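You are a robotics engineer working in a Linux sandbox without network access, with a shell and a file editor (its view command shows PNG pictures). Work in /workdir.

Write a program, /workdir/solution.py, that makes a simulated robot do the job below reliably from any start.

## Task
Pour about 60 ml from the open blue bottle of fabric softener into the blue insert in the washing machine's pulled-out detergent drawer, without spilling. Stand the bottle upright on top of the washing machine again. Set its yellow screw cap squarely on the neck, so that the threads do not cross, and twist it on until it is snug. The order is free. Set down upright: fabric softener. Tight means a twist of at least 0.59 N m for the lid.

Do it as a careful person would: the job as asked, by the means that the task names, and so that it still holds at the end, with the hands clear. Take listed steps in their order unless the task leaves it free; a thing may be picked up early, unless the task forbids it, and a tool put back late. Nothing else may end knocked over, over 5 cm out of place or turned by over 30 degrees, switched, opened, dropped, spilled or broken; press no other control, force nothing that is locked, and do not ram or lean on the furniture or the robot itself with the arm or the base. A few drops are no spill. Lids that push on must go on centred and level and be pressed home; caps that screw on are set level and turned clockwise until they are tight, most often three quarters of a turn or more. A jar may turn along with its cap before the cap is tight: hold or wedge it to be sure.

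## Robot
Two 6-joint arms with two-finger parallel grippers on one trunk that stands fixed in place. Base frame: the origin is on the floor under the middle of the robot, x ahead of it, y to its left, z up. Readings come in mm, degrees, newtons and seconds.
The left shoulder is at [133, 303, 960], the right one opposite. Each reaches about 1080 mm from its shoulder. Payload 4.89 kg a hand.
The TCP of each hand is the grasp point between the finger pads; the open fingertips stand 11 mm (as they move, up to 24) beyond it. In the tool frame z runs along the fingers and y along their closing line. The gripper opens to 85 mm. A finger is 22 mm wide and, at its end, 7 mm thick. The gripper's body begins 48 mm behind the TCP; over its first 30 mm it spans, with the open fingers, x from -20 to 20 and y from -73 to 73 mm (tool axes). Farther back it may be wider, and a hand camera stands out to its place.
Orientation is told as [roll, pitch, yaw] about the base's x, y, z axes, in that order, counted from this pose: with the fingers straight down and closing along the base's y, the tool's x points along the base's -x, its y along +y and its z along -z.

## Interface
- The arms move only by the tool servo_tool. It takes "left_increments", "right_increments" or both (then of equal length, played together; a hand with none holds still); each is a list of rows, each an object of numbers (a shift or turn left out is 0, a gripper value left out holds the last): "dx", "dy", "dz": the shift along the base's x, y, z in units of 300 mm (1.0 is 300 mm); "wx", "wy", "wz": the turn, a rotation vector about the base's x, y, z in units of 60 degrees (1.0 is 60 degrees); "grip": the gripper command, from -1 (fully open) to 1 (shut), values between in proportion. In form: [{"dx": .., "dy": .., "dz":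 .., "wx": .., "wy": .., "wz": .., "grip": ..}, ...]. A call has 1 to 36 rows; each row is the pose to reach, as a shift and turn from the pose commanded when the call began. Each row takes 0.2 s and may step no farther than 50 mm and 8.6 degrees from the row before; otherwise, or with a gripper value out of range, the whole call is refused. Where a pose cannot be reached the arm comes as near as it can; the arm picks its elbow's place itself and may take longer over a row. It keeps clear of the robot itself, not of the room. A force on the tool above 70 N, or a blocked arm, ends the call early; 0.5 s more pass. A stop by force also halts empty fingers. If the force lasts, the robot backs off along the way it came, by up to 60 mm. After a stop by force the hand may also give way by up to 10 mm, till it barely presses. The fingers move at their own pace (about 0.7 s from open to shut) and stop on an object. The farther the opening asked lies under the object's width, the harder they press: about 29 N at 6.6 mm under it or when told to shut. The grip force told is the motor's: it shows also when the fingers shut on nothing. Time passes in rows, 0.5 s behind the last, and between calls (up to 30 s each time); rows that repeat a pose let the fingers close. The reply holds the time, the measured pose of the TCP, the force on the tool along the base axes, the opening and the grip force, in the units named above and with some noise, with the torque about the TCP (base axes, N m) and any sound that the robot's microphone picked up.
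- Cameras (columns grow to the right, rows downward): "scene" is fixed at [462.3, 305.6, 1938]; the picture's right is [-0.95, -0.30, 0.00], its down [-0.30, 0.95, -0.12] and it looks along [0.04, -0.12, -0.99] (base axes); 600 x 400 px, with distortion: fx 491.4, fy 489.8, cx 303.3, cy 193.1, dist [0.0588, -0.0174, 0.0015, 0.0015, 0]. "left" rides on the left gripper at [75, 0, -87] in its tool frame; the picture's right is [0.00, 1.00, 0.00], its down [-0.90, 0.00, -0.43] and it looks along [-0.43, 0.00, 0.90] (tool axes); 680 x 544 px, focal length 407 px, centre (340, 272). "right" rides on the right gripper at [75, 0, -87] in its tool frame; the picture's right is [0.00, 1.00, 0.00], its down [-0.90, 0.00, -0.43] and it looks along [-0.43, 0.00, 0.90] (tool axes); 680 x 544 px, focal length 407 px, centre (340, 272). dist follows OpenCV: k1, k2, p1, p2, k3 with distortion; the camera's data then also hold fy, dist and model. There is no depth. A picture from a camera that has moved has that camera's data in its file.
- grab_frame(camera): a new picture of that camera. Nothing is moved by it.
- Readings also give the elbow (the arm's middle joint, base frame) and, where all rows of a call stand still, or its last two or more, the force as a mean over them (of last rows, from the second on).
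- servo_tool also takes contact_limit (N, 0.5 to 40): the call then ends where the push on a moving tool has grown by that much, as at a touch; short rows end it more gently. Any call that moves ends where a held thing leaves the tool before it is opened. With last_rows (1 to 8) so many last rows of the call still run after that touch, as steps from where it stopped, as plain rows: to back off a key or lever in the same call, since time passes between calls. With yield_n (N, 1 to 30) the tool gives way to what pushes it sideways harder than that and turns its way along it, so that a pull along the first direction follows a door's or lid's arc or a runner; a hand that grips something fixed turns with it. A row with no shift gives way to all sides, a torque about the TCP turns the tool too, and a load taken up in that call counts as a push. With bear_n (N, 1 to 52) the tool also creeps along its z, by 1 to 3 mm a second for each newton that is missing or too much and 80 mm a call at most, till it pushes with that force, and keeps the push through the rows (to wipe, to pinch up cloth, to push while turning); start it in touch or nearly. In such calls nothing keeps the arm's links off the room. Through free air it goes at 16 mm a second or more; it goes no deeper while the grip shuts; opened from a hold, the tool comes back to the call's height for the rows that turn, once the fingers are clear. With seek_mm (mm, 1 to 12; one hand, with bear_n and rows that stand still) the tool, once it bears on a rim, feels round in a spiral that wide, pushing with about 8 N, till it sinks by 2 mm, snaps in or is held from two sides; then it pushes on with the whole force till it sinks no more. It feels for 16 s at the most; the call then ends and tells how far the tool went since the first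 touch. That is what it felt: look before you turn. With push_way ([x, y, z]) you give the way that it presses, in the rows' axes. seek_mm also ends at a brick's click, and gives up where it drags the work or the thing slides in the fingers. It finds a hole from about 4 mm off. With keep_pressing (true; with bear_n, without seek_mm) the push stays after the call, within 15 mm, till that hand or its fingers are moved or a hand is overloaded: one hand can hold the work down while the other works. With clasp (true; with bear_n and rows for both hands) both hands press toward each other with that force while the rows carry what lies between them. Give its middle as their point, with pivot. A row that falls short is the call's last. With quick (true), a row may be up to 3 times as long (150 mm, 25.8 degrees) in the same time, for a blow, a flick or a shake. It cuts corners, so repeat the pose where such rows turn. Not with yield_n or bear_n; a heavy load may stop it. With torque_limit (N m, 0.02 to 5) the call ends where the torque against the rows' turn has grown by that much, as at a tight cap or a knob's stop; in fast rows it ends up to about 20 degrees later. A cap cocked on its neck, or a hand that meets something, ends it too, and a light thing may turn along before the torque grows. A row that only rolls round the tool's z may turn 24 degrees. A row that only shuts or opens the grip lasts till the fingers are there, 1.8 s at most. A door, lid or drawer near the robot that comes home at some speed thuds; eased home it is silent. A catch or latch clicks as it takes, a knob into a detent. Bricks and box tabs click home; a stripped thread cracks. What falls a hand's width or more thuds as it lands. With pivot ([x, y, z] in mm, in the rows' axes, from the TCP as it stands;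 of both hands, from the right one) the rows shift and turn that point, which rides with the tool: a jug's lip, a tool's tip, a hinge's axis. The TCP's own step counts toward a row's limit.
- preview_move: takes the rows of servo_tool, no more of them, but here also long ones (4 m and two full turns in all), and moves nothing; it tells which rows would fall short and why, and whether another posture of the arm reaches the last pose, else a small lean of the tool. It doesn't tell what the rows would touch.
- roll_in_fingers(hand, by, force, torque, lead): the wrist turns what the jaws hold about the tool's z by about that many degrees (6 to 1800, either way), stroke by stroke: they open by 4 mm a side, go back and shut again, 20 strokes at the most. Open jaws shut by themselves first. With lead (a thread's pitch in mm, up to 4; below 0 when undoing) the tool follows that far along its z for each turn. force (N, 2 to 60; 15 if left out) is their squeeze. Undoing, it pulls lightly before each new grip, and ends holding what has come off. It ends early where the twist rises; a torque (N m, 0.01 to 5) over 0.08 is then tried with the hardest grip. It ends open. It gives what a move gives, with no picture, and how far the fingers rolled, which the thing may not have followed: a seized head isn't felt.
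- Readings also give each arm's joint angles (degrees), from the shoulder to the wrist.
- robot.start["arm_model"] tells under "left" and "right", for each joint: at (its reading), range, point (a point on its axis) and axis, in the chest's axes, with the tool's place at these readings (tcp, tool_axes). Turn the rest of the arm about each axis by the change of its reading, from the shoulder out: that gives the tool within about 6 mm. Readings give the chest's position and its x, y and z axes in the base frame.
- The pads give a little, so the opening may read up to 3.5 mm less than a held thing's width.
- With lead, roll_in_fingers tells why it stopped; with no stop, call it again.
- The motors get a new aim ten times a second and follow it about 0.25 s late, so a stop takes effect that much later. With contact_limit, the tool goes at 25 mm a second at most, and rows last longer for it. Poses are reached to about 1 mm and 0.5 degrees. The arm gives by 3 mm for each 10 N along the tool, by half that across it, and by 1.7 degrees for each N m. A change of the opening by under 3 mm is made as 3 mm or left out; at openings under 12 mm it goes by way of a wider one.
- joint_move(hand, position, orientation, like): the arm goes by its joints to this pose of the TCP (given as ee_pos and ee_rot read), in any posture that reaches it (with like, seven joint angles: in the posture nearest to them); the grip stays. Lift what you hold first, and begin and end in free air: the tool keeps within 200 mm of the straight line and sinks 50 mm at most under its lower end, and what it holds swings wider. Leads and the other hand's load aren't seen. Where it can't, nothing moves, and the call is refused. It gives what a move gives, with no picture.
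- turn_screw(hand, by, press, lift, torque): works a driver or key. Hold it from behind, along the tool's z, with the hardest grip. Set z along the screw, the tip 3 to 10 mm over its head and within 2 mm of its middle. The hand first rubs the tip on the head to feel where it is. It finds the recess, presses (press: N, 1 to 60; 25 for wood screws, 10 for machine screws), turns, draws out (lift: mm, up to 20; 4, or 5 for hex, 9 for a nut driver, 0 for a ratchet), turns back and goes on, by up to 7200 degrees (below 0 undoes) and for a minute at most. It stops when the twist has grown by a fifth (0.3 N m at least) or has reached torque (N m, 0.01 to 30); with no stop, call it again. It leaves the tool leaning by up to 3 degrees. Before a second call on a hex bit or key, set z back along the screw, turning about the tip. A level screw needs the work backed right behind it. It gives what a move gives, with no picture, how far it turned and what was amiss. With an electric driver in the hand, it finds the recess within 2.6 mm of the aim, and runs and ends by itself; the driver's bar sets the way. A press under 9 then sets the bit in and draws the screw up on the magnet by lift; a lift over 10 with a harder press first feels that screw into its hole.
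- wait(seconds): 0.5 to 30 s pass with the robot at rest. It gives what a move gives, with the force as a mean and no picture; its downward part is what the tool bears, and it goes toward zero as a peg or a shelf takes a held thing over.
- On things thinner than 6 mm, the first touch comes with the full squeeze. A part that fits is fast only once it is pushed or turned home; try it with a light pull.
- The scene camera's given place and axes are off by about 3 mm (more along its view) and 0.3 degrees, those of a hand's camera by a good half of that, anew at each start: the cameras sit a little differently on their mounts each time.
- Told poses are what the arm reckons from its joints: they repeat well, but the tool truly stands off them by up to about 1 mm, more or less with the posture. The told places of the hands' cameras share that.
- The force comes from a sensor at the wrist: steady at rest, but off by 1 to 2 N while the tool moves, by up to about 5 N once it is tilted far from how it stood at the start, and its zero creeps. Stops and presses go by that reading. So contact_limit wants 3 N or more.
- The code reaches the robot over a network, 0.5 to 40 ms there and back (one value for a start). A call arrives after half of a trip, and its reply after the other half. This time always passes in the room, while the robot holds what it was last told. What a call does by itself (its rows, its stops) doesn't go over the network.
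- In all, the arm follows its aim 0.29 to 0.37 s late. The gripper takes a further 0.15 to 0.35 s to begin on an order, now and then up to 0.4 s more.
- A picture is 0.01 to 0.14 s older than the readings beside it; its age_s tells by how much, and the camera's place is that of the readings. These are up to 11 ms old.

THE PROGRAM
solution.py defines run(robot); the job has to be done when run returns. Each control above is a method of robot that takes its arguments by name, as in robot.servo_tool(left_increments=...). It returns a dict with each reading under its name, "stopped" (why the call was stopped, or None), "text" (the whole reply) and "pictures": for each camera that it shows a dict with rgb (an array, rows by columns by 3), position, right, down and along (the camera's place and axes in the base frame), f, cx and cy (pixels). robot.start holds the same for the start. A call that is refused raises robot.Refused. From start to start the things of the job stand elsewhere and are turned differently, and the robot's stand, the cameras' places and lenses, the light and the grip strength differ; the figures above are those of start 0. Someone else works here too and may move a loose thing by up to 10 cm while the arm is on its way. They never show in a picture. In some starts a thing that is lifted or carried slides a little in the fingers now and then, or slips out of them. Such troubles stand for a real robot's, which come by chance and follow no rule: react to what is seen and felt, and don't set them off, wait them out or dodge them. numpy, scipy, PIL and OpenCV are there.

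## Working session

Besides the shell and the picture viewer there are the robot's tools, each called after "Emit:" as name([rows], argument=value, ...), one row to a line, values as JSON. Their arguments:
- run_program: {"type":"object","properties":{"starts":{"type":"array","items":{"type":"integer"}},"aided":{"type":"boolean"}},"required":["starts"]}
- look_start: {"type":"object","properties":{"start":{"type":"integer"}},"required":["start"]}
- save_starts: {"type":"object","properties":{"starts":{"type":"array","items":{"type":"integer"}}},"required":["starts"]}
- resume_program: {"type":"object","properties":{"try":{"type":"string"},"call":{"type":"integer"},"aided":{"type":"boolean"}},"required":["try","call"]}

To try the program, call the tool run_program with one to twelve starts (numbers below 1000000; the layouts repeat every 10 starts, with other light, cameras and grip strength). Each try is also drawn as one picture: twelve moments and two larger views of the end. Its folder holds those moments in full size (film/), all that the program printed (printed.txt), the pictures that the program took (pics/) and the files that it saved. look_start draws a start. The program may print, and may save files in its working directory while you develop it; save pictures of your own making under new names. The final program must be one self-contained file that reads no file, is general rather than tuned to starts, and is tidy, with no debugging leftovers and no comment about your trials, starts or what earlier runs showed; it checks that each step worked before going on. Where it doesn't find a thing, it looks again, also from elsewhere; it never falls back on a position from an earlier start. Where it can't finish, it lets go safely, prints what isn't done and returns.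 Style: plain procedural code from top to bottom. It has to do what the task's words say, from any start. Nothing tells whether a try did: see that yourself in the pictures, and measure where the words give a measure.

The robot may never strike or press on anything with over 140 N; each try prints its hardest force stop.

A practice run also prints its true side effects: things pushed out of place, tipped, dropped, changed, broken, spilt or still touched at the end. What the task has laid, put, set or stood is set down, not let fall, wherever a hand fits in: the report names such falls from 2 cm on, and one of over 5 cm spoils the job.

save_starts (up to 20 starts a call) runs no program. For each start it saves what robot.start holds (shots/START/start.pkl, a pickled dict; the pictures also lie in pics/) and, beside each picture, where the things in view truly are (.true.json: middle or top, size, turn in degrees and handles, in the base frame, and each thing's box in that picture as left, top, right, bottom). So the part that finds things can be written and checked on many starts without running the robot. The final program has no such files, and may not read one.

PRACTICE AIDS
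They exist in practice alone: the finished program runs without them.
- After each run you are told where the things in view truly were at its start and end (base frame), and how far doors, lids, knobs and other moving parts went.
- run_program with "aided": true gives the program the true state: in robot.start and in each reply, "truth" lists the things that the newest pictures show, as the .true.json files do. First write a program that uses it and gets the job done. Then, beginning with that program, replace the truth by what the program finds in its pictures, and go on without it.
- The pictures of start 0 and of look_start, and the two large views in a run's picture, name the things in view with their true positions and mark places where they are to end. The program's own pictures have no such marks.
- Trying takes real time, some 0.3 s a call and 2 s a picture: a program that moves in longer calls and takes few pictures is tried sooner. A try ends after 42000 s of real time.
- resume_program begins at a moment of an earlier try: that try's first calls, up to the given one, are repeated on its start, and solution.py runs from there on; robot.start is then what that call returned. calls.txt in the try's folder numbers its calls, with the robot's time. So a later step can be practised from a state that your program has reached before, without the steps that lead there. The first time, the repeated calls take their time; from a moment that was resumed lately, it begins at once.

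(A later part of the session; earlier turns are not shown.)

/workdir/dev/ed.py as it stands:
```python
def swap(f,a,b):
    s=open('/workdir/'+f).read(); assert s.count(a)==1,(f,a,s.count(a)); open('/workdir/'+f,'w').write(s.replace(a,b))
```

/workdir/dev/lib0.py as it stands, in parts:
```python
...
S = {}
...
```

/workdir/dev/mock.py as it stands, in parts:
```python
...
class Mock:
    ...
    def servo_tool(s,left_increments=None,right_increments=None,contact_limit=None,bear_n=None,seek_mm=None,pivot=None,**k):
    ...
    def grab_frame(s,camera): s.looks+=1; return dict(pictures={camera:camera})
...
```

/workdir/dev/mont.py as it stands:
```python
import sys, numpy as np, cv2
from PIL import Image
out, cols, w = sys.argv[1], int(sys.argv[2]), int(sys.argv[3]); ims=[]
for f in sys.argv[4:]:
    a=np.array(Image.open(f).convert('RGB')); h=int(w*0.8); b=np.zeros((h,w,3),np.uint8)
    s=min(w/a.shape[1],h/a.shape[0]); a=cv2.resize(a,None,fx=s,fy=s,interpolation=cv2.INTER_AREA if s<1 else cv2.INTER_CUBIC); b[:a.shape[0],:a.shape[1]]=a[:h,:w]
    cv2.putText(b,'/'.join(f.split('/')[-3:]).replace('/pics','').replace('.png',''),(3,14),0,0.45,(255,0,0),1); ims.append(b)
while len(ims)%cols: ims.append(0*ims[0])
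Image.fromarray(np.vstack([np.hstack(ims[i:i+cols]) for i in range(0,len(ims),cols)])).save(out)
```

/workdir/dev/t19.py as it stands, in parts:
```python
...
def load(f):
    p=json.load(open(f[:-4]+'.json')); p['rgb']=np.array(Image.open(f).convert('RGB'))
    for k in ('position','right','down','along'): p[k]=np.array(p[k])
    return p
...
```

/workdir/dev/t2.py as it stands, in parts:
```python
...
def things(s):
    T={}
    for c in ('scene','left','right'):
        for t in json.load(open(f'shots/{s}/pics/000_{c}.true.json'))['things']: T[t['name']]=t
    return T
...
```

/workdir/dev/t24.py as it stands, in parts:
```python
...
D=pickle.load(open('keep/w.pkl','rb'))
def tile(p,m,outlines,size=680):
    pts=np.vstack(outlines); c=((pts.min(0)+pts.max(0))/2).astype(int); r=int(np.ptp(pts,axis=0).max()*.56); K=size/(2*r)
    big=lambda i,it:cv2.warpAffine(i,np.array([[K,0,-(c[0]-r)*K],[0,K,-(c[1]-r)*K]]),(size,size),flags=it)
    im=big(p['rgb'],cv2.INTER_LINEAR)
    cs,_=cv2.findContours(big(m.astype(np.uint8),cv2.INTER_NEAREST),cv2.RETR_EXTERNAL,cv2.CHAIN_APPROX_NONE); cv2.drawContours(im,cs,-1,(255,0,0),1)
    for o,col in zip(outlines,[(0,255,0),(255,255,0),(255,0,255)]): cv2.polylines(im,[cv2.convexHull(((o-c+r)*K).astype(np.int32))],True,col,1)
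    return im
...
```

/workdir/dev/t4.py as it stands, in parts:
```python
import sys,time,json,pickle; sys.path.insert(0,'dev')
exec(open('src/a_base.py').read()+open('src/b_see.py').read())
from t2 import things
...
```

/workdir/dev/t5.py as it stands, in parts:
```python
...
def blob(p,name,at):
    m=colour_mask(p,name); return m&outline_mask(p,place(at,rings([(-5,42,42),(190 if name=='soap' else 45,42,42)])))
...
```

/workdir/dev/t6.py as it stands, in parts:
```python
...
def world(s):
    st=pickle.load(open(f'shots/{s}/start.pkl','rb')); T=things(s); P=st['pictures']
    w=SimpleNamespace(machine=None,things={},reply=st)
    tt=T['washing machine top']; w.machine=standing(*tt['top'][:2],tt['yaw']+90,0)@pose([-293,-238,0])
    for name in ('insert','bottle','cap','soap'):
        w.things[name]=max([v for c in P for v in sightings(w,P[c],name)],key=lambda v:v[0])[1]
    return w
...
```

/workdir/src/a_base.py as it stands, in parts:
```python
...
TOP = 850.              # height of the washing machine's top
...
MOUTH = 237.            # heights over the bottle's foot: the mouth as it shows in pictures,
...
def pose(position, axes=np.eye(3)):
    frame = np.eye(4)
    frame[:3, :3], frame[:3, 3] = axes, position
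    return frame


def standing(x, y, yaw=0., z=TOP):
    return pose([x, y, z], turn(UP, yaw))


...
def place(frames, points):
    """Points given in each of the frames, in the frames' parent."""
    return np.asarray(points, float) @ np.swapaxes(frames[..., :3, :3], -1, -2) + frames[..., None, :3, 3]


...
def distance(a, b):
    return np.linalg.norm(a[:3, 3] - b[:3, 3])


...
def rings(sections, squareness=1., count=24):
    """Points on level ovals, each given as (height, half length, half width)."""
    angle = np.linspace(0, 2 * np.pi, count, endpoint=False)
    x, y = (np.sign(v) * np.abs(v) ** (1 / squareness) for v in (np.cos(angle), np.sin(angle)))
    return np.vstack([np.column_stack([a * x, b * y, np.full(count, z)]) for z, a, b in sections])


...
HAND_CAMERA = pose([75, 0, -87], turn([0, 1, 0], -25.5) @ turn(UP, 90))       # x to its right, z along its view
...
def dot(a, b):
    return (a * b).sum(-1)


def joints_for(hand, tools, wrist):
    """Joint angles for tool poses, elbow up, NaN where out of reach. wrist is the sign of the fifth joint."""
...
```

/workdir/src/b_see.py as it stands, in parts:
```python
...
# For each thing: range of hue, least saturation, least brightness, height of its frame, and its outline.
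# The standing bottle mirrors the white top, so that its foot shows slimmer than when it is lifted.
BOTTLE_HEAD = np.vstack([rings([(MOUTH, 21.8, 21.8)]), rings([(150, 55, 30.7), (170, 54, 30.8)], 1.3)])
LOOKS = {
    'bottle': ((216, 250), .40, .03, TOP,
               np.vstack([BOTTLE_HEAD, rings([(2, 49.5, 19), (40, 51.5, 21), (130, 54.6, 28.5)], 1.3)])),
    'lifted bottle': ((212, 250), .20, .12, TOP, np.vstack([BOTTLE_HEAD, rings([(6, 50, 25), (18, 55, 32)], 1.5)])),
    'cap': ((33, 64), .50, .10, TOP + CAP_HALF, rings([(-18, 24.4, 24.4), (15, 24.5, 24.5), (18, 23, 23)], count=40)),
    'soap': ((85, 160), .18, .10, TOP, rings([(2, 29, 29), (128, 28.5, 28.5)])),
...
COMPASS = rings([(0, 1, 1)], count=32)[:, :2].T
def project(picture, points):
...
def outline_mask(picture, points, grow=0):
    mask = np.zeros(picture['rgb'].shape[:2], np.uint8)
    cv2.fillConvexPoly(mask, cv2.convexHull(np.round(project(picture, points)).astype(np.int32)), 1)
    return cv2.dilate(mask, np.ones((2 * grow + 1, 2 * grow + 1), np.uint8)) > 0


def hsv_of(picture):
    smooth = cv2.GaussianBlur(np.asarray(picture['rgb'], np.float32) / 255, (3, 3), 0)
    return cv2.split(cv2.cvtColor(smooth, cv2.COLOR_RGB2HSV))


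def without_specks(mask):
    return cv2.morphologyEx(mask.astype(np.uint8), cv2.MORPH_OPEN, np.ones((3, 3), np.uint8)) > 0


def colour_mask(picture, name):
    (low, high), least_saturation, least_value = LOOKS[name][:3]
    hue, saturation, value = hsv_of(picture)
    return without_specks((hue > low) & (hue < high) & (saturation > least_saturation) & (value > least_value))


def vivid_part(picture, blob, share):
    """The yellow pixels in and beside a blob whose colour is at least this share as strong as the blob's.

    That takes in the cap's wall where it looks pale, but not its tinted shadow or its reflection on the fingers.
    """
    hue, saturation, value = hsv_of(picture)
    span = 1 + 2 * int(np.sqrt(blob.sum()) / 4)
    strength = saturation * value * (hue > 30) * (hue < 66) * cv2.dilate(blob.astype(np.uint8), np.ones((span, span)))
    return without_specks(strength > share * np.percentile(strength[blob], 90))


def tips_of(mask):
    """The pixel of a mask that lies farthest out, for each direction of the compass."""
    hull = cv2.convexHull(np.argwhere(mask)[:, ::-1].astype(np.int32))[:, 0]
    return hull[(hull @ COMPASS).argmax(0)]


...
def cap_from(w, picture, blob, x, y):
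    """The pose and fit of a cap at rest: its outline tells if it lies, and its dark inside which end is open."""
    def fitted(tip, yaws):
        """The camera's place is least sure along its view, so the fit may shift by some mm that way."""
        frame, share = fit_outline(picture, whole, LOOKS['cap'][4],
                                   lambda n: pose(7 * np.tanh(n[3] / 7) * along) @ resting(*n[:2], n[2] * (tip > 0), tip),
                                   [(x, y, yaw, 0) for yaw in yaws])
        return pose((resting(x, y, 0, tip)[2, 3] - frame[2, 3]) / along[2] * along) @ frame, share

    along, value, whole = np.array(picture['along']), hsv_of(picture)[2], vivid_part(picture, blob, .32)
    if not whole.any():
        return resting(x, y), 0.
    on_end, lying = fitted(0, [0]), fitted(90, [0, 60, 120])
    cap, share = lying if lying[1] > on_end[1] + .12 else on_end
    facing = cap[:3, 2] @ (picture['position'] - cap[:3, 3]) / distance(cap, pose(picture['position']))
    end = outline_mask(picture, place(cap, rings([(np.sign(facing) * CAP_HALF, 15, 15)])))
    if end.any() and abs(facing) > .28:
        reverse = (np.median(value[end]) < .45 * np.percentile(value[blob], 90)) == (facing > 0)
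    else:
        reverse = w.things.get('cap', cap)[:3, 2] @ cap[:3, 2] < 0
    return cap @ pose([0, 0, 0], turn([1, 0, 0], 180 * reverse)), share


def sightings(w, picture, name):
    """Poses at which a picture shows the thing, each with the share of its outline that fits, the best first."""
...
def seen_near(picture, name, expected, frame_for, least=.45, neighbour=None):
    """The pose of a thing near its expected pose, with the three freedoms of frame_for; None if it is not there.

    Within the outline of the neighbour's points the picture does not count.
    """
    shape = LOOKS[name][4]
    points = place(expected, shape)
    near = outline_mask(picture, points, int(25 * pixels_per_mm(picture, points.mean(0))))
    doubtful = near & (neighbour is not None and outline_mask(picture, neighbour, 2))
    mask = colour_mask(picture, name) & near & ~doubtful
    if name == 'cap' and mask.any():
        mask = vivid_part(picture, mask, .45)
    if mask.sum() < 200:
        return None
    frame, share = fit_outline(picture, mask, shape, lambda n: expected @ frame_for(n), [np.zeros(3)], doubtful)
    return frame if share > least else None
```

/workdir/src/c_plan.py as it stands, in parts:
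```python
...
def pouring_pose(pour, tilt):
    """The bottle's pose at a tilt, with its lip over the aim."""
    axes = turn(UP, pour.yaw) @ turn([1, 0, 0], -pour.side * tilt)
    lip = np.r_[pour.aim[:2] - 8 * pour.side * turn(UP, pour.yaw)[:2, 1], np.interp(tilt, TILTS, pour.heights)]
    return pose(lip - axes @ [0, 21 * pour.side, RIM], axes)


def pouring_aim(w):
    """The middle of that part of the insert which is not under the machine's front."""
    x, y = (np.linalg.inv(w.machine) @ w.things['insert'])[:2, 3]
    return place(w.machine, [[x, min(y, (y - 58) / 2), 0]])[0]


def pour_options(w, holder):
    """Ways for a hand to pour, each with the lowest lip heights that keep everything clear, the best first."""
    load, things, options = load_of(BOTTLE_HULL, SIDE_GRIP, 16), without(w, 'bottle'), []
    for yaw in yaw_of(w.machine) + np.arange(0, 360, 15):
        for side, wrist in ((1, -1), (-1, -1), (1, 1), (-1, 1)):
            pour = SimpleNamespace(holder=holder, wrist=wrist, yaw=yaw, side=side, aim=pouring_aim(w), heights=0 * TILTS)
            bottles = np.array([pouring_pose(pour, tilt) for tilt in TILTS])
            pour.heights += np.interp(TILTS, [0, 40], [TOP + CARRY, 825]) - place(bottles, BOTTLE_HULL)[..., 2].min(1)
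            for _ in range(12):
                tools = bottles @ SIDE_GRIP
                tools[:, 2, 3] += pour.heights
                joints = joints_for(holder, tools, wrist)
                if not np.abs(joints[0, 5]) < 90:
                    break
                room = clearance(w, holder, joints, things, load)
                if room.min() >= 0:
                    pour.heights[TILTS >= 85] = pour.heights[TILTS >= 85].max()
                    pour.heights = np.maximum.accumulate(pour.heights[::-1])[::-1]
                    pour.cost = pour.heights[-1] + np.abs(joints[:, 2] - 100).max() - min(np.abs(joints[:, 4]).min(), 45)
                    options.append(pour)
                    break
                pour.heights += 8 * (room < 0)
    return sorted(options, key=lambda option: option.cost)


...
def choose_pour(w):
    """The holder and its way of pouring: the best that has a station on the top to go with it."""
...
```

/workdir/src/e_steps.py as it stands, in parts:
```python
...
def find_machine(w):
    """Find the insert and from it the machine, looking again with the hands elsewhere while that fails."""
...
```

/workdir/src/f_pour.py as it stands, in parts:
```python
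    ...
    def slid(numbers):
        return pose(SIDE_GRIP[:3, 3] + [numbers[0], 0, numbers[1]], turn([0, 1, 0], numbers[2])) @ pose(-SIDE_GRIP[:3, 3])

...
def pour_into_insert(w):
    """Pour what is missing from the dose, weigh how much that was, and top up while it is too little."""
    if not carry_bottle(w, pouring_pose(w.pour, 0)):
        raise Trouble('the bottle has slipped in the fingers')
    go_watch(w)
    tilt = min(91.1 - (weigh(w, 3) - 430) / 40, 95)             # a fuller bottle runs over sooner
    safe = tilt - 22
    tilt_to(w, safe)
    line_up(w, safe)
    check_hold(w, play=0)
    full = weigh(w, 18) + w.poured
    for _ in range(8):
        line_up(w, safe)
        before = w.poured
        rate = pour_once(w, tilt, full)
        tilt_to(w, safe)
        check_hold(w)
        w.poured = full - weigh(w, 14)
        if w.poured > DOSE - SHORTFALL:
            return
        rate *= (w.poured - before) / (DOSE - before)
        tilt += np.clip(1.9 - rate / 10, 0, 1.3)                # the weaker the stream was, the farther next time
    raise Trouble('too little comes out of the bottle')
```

```bash
cd /workdir; python dev/mont.py /tmp/m.png 2 600 runs/037_start52/pics/{246_left,249_left,262_scene,264_left}.png; cat > /tmp/d.py <<'E'
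import sys; sys.path.insert(0,'dev')
from t19 import *
np.set_printoptions(precision=2,suppress=True,linewidth=200)
for n in ('246_left','249_left','264_left','263_right'):
    p=load(f'runs/037_start52/pics/{n}.png'); cam=pose(p['position'],np.column_stack([p['right'],p['down'],p['along']])); L=cam@np.linalg.inv(HAND_CAMERA); h=n[4:]; print(n,L[:3,3],L[:3,2],L[:3,0],joints_for(h,L,1 if h=='left' else -1))
E
python /tmp/d.py; cat runs/037_start52/pics/264_left.json
```

```text
246_left [ 830.86  212.2  1000.68] [-0.15  0.09 -0.98] [ 0.85 -0.49 -0.18] [[  6.7   53.31  30.65  74.56  94.17 157.16]]
249_left [807.8  209.09 932.19] [-0.12  0.12 -0.99] [ 0.7  -0.7  -0.17] [[  7.68  47.88  51.07  91.24  95.92 143.22]]
264_left [ 844.93  170.93 1008.87] [-0.09  0.15 -0.98] [ 0.49 -0.85 -0.17] [[ 10.48  57.78  21.65  72.94  97.56 131.03]]
263_right [487.43 168.51 959.83] [ 0.87  0.5  -0.  ] [0. 0. 1.] [[  49.96   29.93  103.15   42.89 -109.95    0.08]]
{"position": [889.5, 94.0, 1081.6], "right": [-0.865, -0.5017, -0.0006], "down": [-0.409, 0.7045, 0.58], "along": [-0.2906, 0.502, -0.8146], "f": 407.4, "cx": 340.0, "cy": 272.0, "age_s": 0.019}
```

View /tmp/m.png

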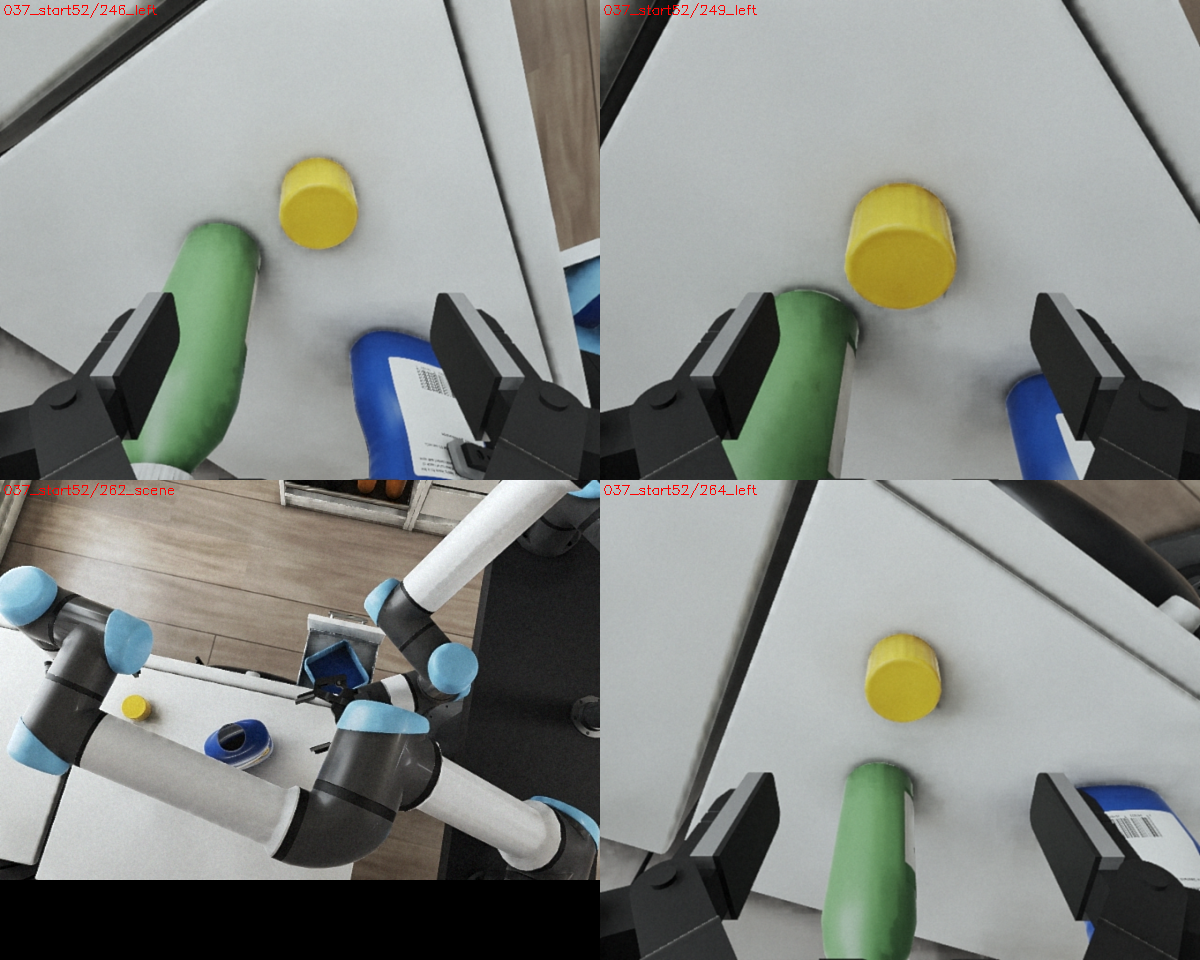

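```bash
cd /workdir; cat > solution.py <<'E'
def run(robot):
    r = robot.grab_frame(camera='left')
    print(r['left_ee_pos'] if 'left_ee_pos' in r else '', [t for t in r['truth'] if t['name'] == 'lid'])
    r = robot.servo_tool(left_increments=[{'dz': -1.5 * row / 300} for row in range(1, 37)], contact_limit=4)
    print(r['stopped'], r['left_ee_pos'], r['left_contact_force'])
E
ls keep/57/pics/*.png keep/66/pics/*.png keep/63/pics/*.png keep/52/pics/*.png | sed -e 's/keep.//; s/pics.//; s/.png//' | tr '\n' ' '
```

```text
52/000_left 52/000_right 52/000_scene 52/003_left 52/008_left 52/010_left 52/039_left 52/040_left 52/042_left 52/065_left 52/066_left 52/076_left 52/095_left 52/096_left 52/106_left 52/124_left 52/125_left 52/134_left 52/151_left 52/152_left 52/161_left 52/178_left 52/179_left 52/184_left 52/200_left 52/201_left 52/206_left 52/222_left 52/246_left 52/249_left 52/262_scene 52/263_right 52/264_left 52/266_left 52/268_left 52/270_left 52/272_left 52/275_left 52/285_left 52/287_left 52/292_left 52/294_left 52/298_left 52/313_left 57/000_left 57/000_right 57/000_scene 57/003_right 57/006_right 57/018_right 57/023_right 57/026_right 57/053_right 57/054_right 57/056_right 57/079_right 57/080_right 57/092_right 57/109_right 57/110_right 57/115_right 57/132_right 57/133_right 57/138_right 57/155_right 57/178_right 57/180_right 57/185_right 57/187_right 57/192_right 57/209_right 63/000_left 63/000_right 63/000_scene 63/003_left 63/006_left 63/017_left 63/023_left 63/025_left 63/051_left 63/052_left 63/054_left 63/077_left 63/078_left 63/085_left 63/103_left 63/104_left 63/109_left 63/126_left 63/127_left 63/132_left 63/149_left 63/171_left 63/173_left 63/178_left 63/180_left 63/185_left 63/187_left 63/202_left 66/000_left 66/000_right 66/000_scene 66/003_left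 66/006_left 66/017_left 66/023_left 66/025_left 66/048_left 66/049_left 66/051_left 66/074_left 66/075_left 66/085_left 66/102_left 66/103_left 66/108_left 66/125_left 66/126_left 66/131_left 66/148_left 66/175_left 66/177_left 66/181_left 66/184_left 66/188_left 66/202_left 
```

Emit:
resume_program(try="037_start52", call=217, aided=true)

```text
start 52: the program ran to its end; ended at 327 s after 2 calls; force stops 0; side effects: fabric softener is still touched; fabric softener/cap is still touched; picture: runs/038_start52/film.png
truly, at the start (base frame, mm): fabric softener middle [497.0, 192.0, 981.0], turned -97.0 degrees; detergent insert middle [455.0, 15.0, 766.0], turned 40.0 degrees; washing machine top top [640.0, 310.0, 850.0], turned -90.0 degrees
truly, at the end (base frame, mm): fabric softener middle [600.0, 233.0, 982.0], turned -146.0 degrees; detergent insert middle [455.0, 15.0, 766.0], turned 40.0 degrees; lid middle [831.0, 197.0, 868.0], turned -106.0 degrees; gall soap bottle middle [790.0, 309.0, 938.0], turned -90.0 degrees; washing machine programme dial middle [633.0, 69.0, 779.0], turned to 0.0 degrees (shut 0.0, open 300.0); tumble dryer programme dial middle [1108.0, 49.0, 779.0], turned to 0.0 degrees (shut 0.0, open 210.0); washing machine detergent drawer middle [454.0, -33.0, 763.0], slid to 170.0 (shut 0.0, open 170.0); washing machine cord middle [939.0, 555.0, 777.0]; tumble dryer cord middle [1042.0, 546.0, 781.0]
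truly, parts that move: washing machine detergent drawer slides from 0 (shut) to 170 (open) mm: 170 at the start, 170 to 170 on the way, 170 at the end; washing machine programme dial turns from 0 (shut) to 300 (open) degrees: 0 at the start, 0 to 0 on the way, 0 at the end; washing machine start key slides from 0 (shut) to 2 (open) mm: -0 at the start, -0 to -0 on the way, -0 at the end; washing machine power key slides from 0 (shut) to 2 (open) mm: -0 at the start, -0 to -0 on the way, -0 at the end; washing machine door turns from 0 (shut) to 125 (open) degrees: 0 at the start, 0 to 0 on the way, 0 at the end; tumble dryer programme dial turns from 0 (shut) to 210 (open) degrees: 0 at the start, 0 to 0 on the way, 0 at the end
 [{'name': 'lid', 'centre': [831.0, 197.0, 868.0], 'size': [50.0, 50.0, 36.0], 'yaw': -106.0, 'tilt': 0, 'foot_top_z': [850.0, 886.0]}]
stopped in row 3 (left hand): the force on the tool changed by as much as was asked; the commanded pose now lies on the row's line, as far along as the tool got [835.8, 187.6, 897.3] [0.3, 1.0, -0.3]
```

```bash
cd /workdir; cat > dev/t28.py <<'E'
import sys; sys.path.insert(0,'dev')
from t25 import *
NEW={57:(['054_right','155_right'],67.5,(333.5,-96.4,34),(0,0)),52:(['040_left','206_left'],66.7,(460.5,9,-55),(-8,12)),66:(['049_left','131_left'],67.7,(501,16,71),(2,-10)),63:(['052_left','132_left'],67.8,(521.4,-3.3,0),(0,-1))}
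if 57 not in D:
    for s in NEW:
        w=world(f'037_start{s}'); w.pour=choose_pour(w); w.robot=w.reply=None; D[s]=w
    pickle.dump(D,open('keep/w.pkl','wb'))
if __name__=='__main__':
  tiles=[]
  for s in (57,52):
    pics,t,ins,sl=NEW[s]; w=D[s]
    for k,a in enumerate(pics):
        p=load(f'keep/{s}/pics/{a}.png'); w.things['insert']=standing(*ins,741)
        if k: w.pour.aim=pouring_aim(w)
        exp=pouring_pose(w.pour,t); sh=LOOKS['lifted bottle'][4]
        b=seen_near(p,'lifted bottle',exp,slid,0,place(w.things['insert'],LOOKS['insert'][4])); m=S['m']; print(s,S['s'],(np.linalg.inv(exp)@b)[:3,3])
        i=seen_near(p,'insert',w.things['insert'],lambda n:standing(*n,0),0,place(exp,sh)); print(S['s'])
        tiles.append(tile(p,m|S['m'],[project(p,place(b,sh)),project(p,place(i,LOOKS['insert'][4]))]))
  Image.fromarray(np.vstack([np.hstack(tiles[:2]),np.hstack(tiles[2:])])).save('/tmp/a.png')
E
python dev/t28.py
```

```text
57 0.5625 [ 0.5  0.  -0.6]
0.53125
57 0.5625 [-1.1  0.  -0.2]
0.5
52 0.78125 [ 1.7 -0.   1.1]
0.53125
52 0.59375 [-1.6  0.  -0.3]
0.53125
```

View /tmp/a.png

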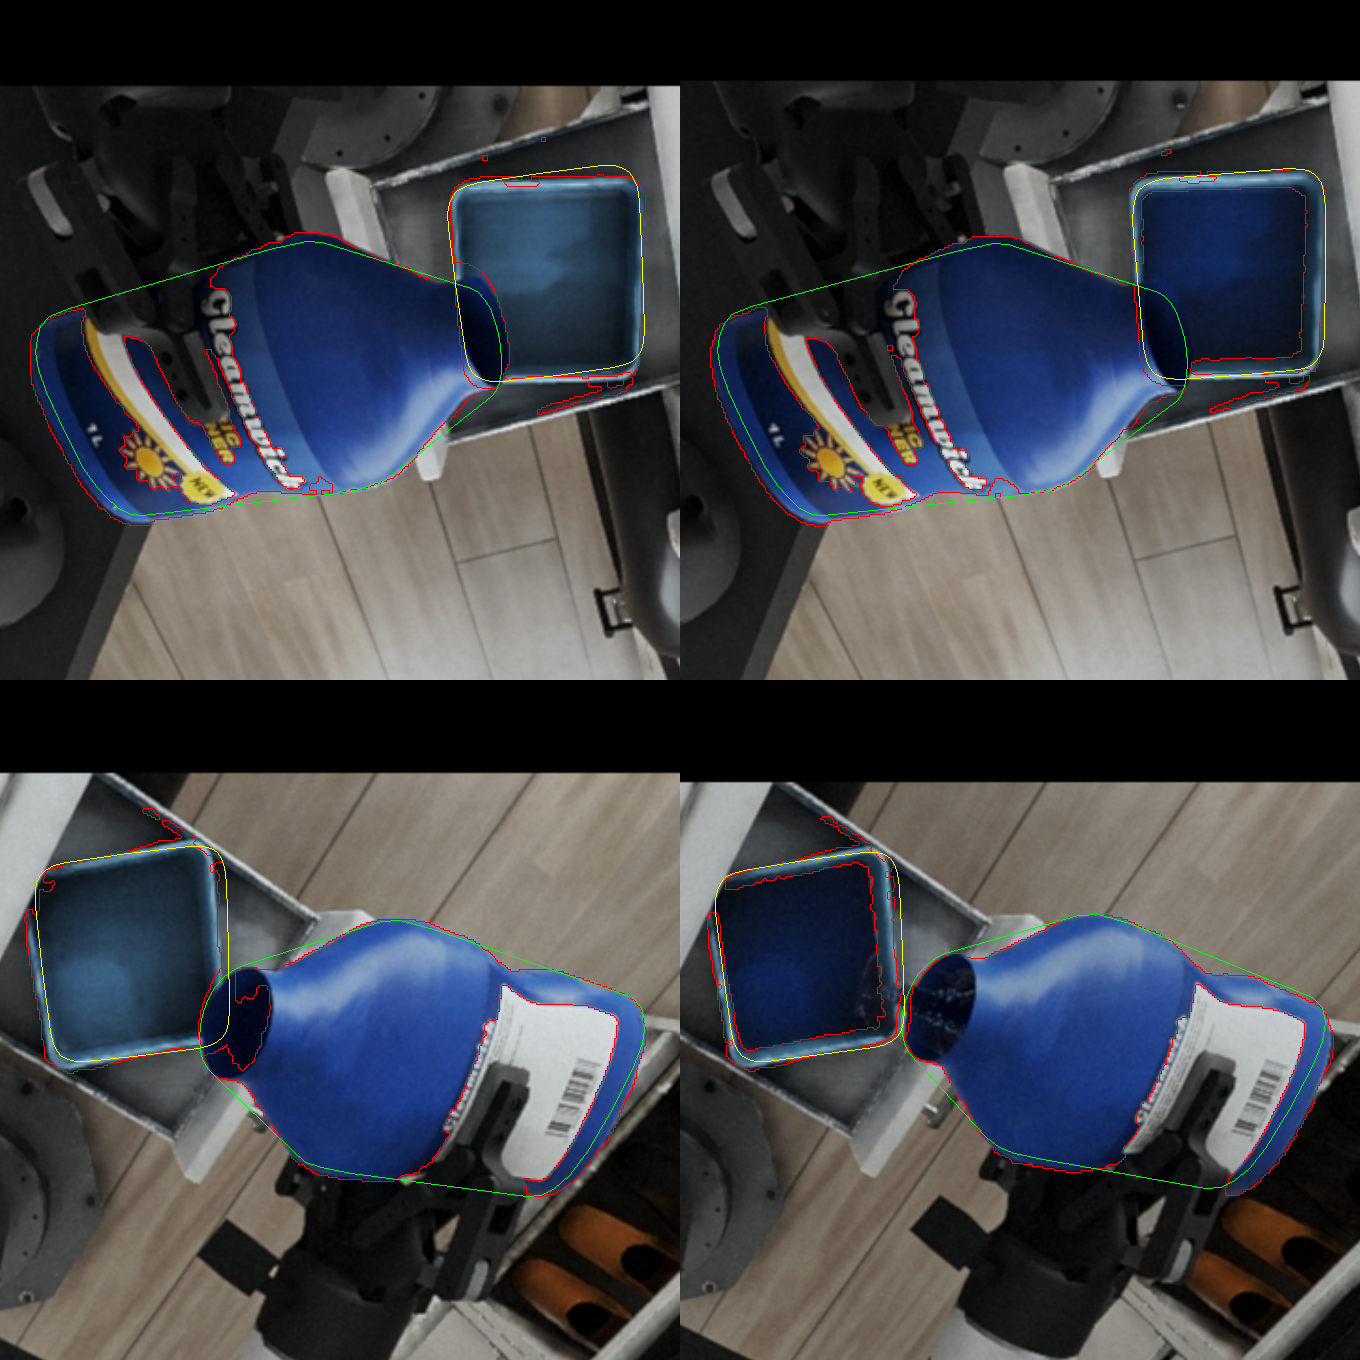

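```bash
cd /workdir; cat > dev/t29.py <<'E'
import sys; sys.path.insert(0,'dev')
from t28 import *
TRUE={53:(526,-4,90),54:None,56:(500,18,-23),59:None,57:(329,-100,-148),52:(455,15,40),66:(500,18,-23),63:(526,-4,90)}
from t2 import things
for s in (54,59): t=things(s%10)['detergent insert']; TRUE[s]=(*t['centre'][:2],t['yaw'])
ALL=[(s,t,a+'_left',b+'_left') for s,t,a,b in CASES]+[(s,v[1],*v[0]) for s,v in NEW.items()]
_cm=G['colour_mask']
def cm(k):
    def f(p,name):
        m=_cm(p,name)
        if name=='insert':
            h,s,v=hsv_of(p); m=without_specks(m&(s*v>k*np.percentile((s*v)[m&S['near']],90)))
        return m
    return f
if __name__=='__main__':
 for shape in (LOOKS['insert'][4],rings([(0,50,50),(50,55,55)],6,32)):
  LOOKS['insert']=(*LOOKS['insert'][:4],shape)
  for k in (0,.3,.4,.5,.6):
    G['colour_mask']=cm(k); out=[]
    for s,t,a,b in ALL:
        w=D[s]; exp=pouring_pose(w.pour,t)
        for n in (a,b):
            p=load(f'keep/{s}/pics/{n}.png'); S['near']=outline_mask(p,place(w.things['insert'],shape),20)
            i=seen_near(p,'insert',w.things['insert'],lambda n:standing(*n,0),0,place(exp,LOOKS['lifted bottle'][4])); out.append((S['s'],np.linalg.norm(i[:2,3]-TRUE[s][:2]) if i is not None else 99))
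    o=np.array(out); print(k,(o[:,0]*100).astype(int),o[:,1].round().astype(int))
 G['colour_mask']=_cm
 C=[]
 for s,t,a,b in ALL:
    w=D[s]; exp=pouring_pose(w.pour,t); p=load(f'keep/{s}/pics/{a}.png'); L=LOOKS['lifted bottle']
    near=outline_mask(p,place(exp,L[4]),25); ins=outline_mask(p,place(standing(*TRUE[s],741),LOOKS['insert'][4]),22)
    m=(colour_mask(p,'bottle')&ins&outline_mask(p,place(exp,L[4]),12)|colour_mask(p,'lifted bottle')&~ins)&near
    C.append((p,exp,m,dot(tips_of(m),COMPASS.T)+.5))
 def shape(x): return np.vstack([rings([(MOUTH,21.8,21.8)]),rings([(x[0],x[1],x[2]),(x[0]+10,x[3],x[4]),(x[5],x[6],x[9]),(x[7],x[8],x[9])],x[10]/10)])
 x0=np.array([2,50,26,55,30,150,55,170,54,31,14.]); N=11
 def res(x): return np.concatenate([(project(p,place(exp@slid(x[N+3*k:N+3+3*k]),shape(x)))@COMPASS).max(0)-r for k,(p,exp,m,r) in enumerate(C)]+[.3*(x[:N]-x0)])
 r=least_squares(res,np.r_[x0,np.zeros(24)],loss='soft_l1'); print(r.x[:N],r.x[N:].reshape(8,3).T); print(r.fun[:256].reshape(8,32).round().astype(int))
E
python dev/t29.py
```

```text
0 [87 81 65 68 65 65 75 75 53 43 53 53 81 75 84 84] [3 1 4 4 7 7 3 2 5 6 8 7 3 3 5 5]
0.3 [87 90 78 78 71 71 84 81 68 59 62 68 90 90 84 87] [3 1 5 5 6 6 2 2 4 6 6 8 4 4 5 5]
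0.4 [ 87 100  81  87  75  75  90  81  75  62  65  65  93  93  90  90] [3 2 5 5 6 5 2 2 5 5 4 6 4 4 5 5]
0.5 [100 100 100 100  75  78  90  90  84  68  71  71  93 100  90 100] [3 2 5 5 5 5 2 2 4 4 5 5 4 3 5 4]
0.6 [100 100 100 100  78  84  93  93  87  78  71  65 100 100 100 100] [3 2 5 5 5 4 2 1 3 3 8 7 3 4 4 4]
0 [100 100  87  90  93  87  87  87  59  62  68  68  90  93 100 100] [2 2 4 4 3 2 1 1 4 4 7 7 5 5 2 2]
0.3 [100 100 100 100  93  96 100 100  84  87  75  75  96  96 100 100] [2 2 5 5 3 3 1 1 3 3 6 5 5 5 2 2]
0.4 [100 100 100 100  96 100 100 100 100  90  75  81  96  96 100 100] [2 2 5 5 3 3 1 1 3 3 4 6 5 6 2 2]
0.5 [100 100 100 100 100  93 100 100 100  93  78  78  96  93 100 100] [3 3 5 5 3 2 1 1 3 3 5 5 6 6 2 2]
0.6 [100 100 100  96  93  90 100 100 100  93  78  78  96  93  96  90] [3 3 5 6 2 2 1 1 2 2 3 3 6 6 2 2]
[  2.11  47.93  28.53  55.35  33.11 151.48  57.6  170.17  55.54  31.1   13.16] [[-0.81  2.6  -0.27  0.48  2.4  -1.83  0.26  1.58]
 [-0.37 -0.59  7.1  -0.38  2.5   0.66 -4.07  3.41]
 [-0.49 -0.74 -0.69 -0.16  0.36 -1.13 -0.01  0.03]]
[[ 0  0  0  2  1  0  0 -1  0  0  0  0  0  0  0  1  2  1  1 -1 -1 -2 -1  0  1  1  0  1  0  0  0  0]
 [ 3  3  3  5  4  2  1  1  2  2  2  3 -2 -1  0  2  1  1  1  0  1  0  1  0  1  1 -1  0  0 -1  1  1]
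 [ 1  1  1  0  1  0  0  0  1  3  3  4  4  5  5  4  3  2  0  1  1  1  1  0  0  0 -1  1  1  1  1  1]
 [-1 -1  0  1  1  0 -1  0  0  1  1 -1 -1 -2 -2 -1  0  0  1  1  0  0  0  0  1  0  0  0  0  0  0  0]
 [-1 -1  0  0  0 -1  0  0 -4 -5 -5 -6 -5 -4 -3 -3 -3 -3 -3 -2 -1  0  0  0  1  1 -2 -1 -1 -1 -1 -1]
 [ 2  2  1  0 -1  0 -1  0  1 -1 -1 -1 -1  1  1  1  1  0 -1  0  1  1  0 -1  0 -1 -2 -1  0  0  1  1]
 [ 0 -1 -1  0  0 -1 -2 -1  0  0  0 -1  0 -1  0  0  1 -1 -2 -2  0 -1 -1 -1  0  0  0  1  0 -1 -1 -1]
 [ 1  0  0  0  0  0 -1 -1  0  0  0 -1 -1 -3 -2 -1  0 -1  0  0  0  1  1  0  0 -1 -1 -1 -1 -1  0  0]]
```

```bash
cd /workdir; cat > /tmp/e.py <<'E'
import sys; sys.path.insert(0,'dev')
from ed import swap
f='src/b_see.py'
s=open(f).read(); a=s.index("# The standing bottle mirrors"); b=s.index("    'cap': ((33")
s=s[:a]+'''# The standing bottle mirrors the white top, so that it shows slimmer than when it is lifted.
MOUTH_RING = rings([(MOUTH, 21.8, 21.8)])
STANDING_BODY = rings([(2, 49.5, 19), (40, 51.5, 21), (130, 54.6, 28.5), (150, 55, 30.7), (170, 54, 30.8)], 1.3)
LIFTED_BODY = rings([(2, 48, 28.5), (12, 55.5, 33), (151, 57.5, 31), (170, 55.5, 31)], 1.3)
LOOKS = {
    'bottle': ((216, 250), .40, .03, TOP, np.vstack([MOUTH_RING, STANDING_BODY])),
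    'lifted bottle': ((212, 250), .20, .12, TOP, np.vstack([MOUTH_RING, LIFTED_BODY])),
'''+s[b:]
open(f,'w').write(s)
swap(f,'''def vivid_part(picture, blob, share):
    """The yellow pixels in and beside a blob whose colour is at least this share as strong as the blob's.

    That takes in the cap's wall where it looks pale, but not its tinted shadow or its reflection on the fingers.
    """
    hue, saturation, value = hsv_of(picture)
    span = 1 + 2 * int(np.sqrt(blob.sum()) / 4)
    strength = saturation * value * (hue > 30) * (hue < 66) * cv2.dilate(blob.astype(np.uint8), np.ones((span, span)))
''','''def vivid_part(picture, name, blob, share):
    """The pixels of a thing's hue in and beside a blob whose colour is at least this share as strong as the blob's.

    That takes in the thing where it looks pale, but not its tinted shadow or its reflections.
    """
    (low, high), (hue, saturation, value) = LOOKS[name][0], hsv_of(picture)
    span = 1 + 2 * int(np.sqrt(blob.sum()) / 4)
    beside = cv2.dilate(blob.astype(np.uint8), np.ones((span, span)))
    strength = saturation * value * (hue > low - 3) * (hue < high + 2) * beside
''')
swap(f,"vivid_part(picture, blob, .32)","vivid_part(picture, 'cap', blob, .32)")
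swap(f,'''    if name == 'cap' and mask.any():
        mask = vivid_part(picture, mask, .45)
''','''    if name in ('cap', 'insert') and mask.any():
        mask = vivid_part(picture, name, mask, .45) & ~doubtful
''')
swap('src/f_pour.py','for _ in range(8):\n        line_up','for _ in range(12):\n        line_up')
E
python /tmp/e.py
cat > dev/t30.py <<'E'
import sys; sys.path.insert(0,'dev')
from t29 import *
import copy
for shape in (LOOKS['insert'][4],rings([(6,52,52),(50,55,55)],4.5,32),rings([(0,50,50),(50,55,55)],6,32)):
    LOOKS['insert']=(*LOOKS['insert'][:4],shape); out=[]
    for s,t,a,b in ALL:
        w=D[s]; exp=pouring_pose(w.pour,t)
        for n in (a,b):
            p=load(f'keep/{s}/pics/{n}.png')
            i=seen_near(p,'insert',w.things['insert'],lambda n:standing(*n,0),0,place(exp,LOOKS['lifted bottle'][4])); si=S['s']
            bb=seen_near(p,'lifted bottle',exp,slid,0,place(i,shape))
            out.append((si,np.linalg.norm(i[:2,3]-TRUE[s][:2]),S['s']))
    o=np.array(out); print((o[:,0]*100).astype(int),o[:,1].round().astype(int),'bottle',(o[:,2]*100).astype(int))
    out=[]
    for s in range(20):
        st=pickle.load(open(f'shots/{s}/start.pkl','rb')); w=SimpleNamespace(robot=SimpleNamespace(start=st),reply=st,machine=None,things={}); P=find_machine(w); T=things(s)
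        tt=T['washing machine top']; M=standing(*tt['top'][:2],tt['yaw']+90,0)@pose([-293,-238,0])
        sc=sightings(w,st['pictures']['scene'],'insert'); i=seen_near(st['pictures']['scene'],'insert',w.things['insert'],lambda n:standing(*n,0),0)
        out.append((100*sc[0][0] if sc else 0,100*S['s'],np.linalg.norm(w.things['insert'][:2,3]-T['detergent insert']['centre'][:2]),distance(M,w.machine)))
    print(np.array(out).T.round().astype(int))
E
python dev/t30.py
```

```text
[84 87 68 81 75 75 62 81 71 53 59 62 84 96 78 84] [3 3 6 5 5 5 2 2 4 4 6 6 3 3 5 4] bottle [100 100  71 100  96 100 100 100  84  81 100  65 100 100 100 100]
[[ 75  91  47  84  81  50  59  62  56 100  78 100  50 100  62  72  78  81  59  59]
 [ 75  91  56  78  81  56  62  69  53 100  84  59  69 100  69  59  78  72  66  91]
 [  2  13   1   5   6   5   1   4   9  14   4   7   2   9   5   1   0   4  11   2]
 [  5   7   2   7  18  13   8  15  17  22  13   9   7   4  19  12   2   9   4  11]]
[100 100 100 100  78  87  71  93  87  62  62  78  96 100 100 100] [2 2 5 5 4 3 1 1 3 3 5 5 4 5 3 3] bottle [100 100  71 100  96 100 100 100  75  81 100  65 100 100 100 100]
[[ 75  97  50 100  91  53  59  62  56 100  81 100  62 100  69  88  78  81  59  59]
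 [ 81  97  75  91  84  66  69  66  50 100  88  88  84 100  75  72  78  69  56  97]
 [  2  12   2   3   7   4   1   4   2  14   5   6   2   9   6   1   1   3   9   1]
 [  5   6   3   6  19  15   8  12  16  23  14  10   9   4  19  11   6   9   3  12]]
[100 100 100 100 100  93  78 100 100  81  78  78  96  96 100 100] [2 2 6 6 2 2 1 1 3 3 5 5 5 6 2 2] bottle [100 100  71 100  96 100 100 100  81  81 100  65 100 100 100 100]
[[ 75 100  50 100  91   0  59  62  59 100  84 100  75 100  75  88  78  78  59  66]
 [ 81  97  84  94  94  34  75  72  56 100  88  97  84  97  81  97  78  66  50 100]
 [  3  11   2   3   7   3   1   4   7  15   3   5   2   8   7   2   1   2   8   1]
 [  5   5   2   7  16  11   8   9  17  24  15   9   9   5  20  11   6   9   4  11]]
```

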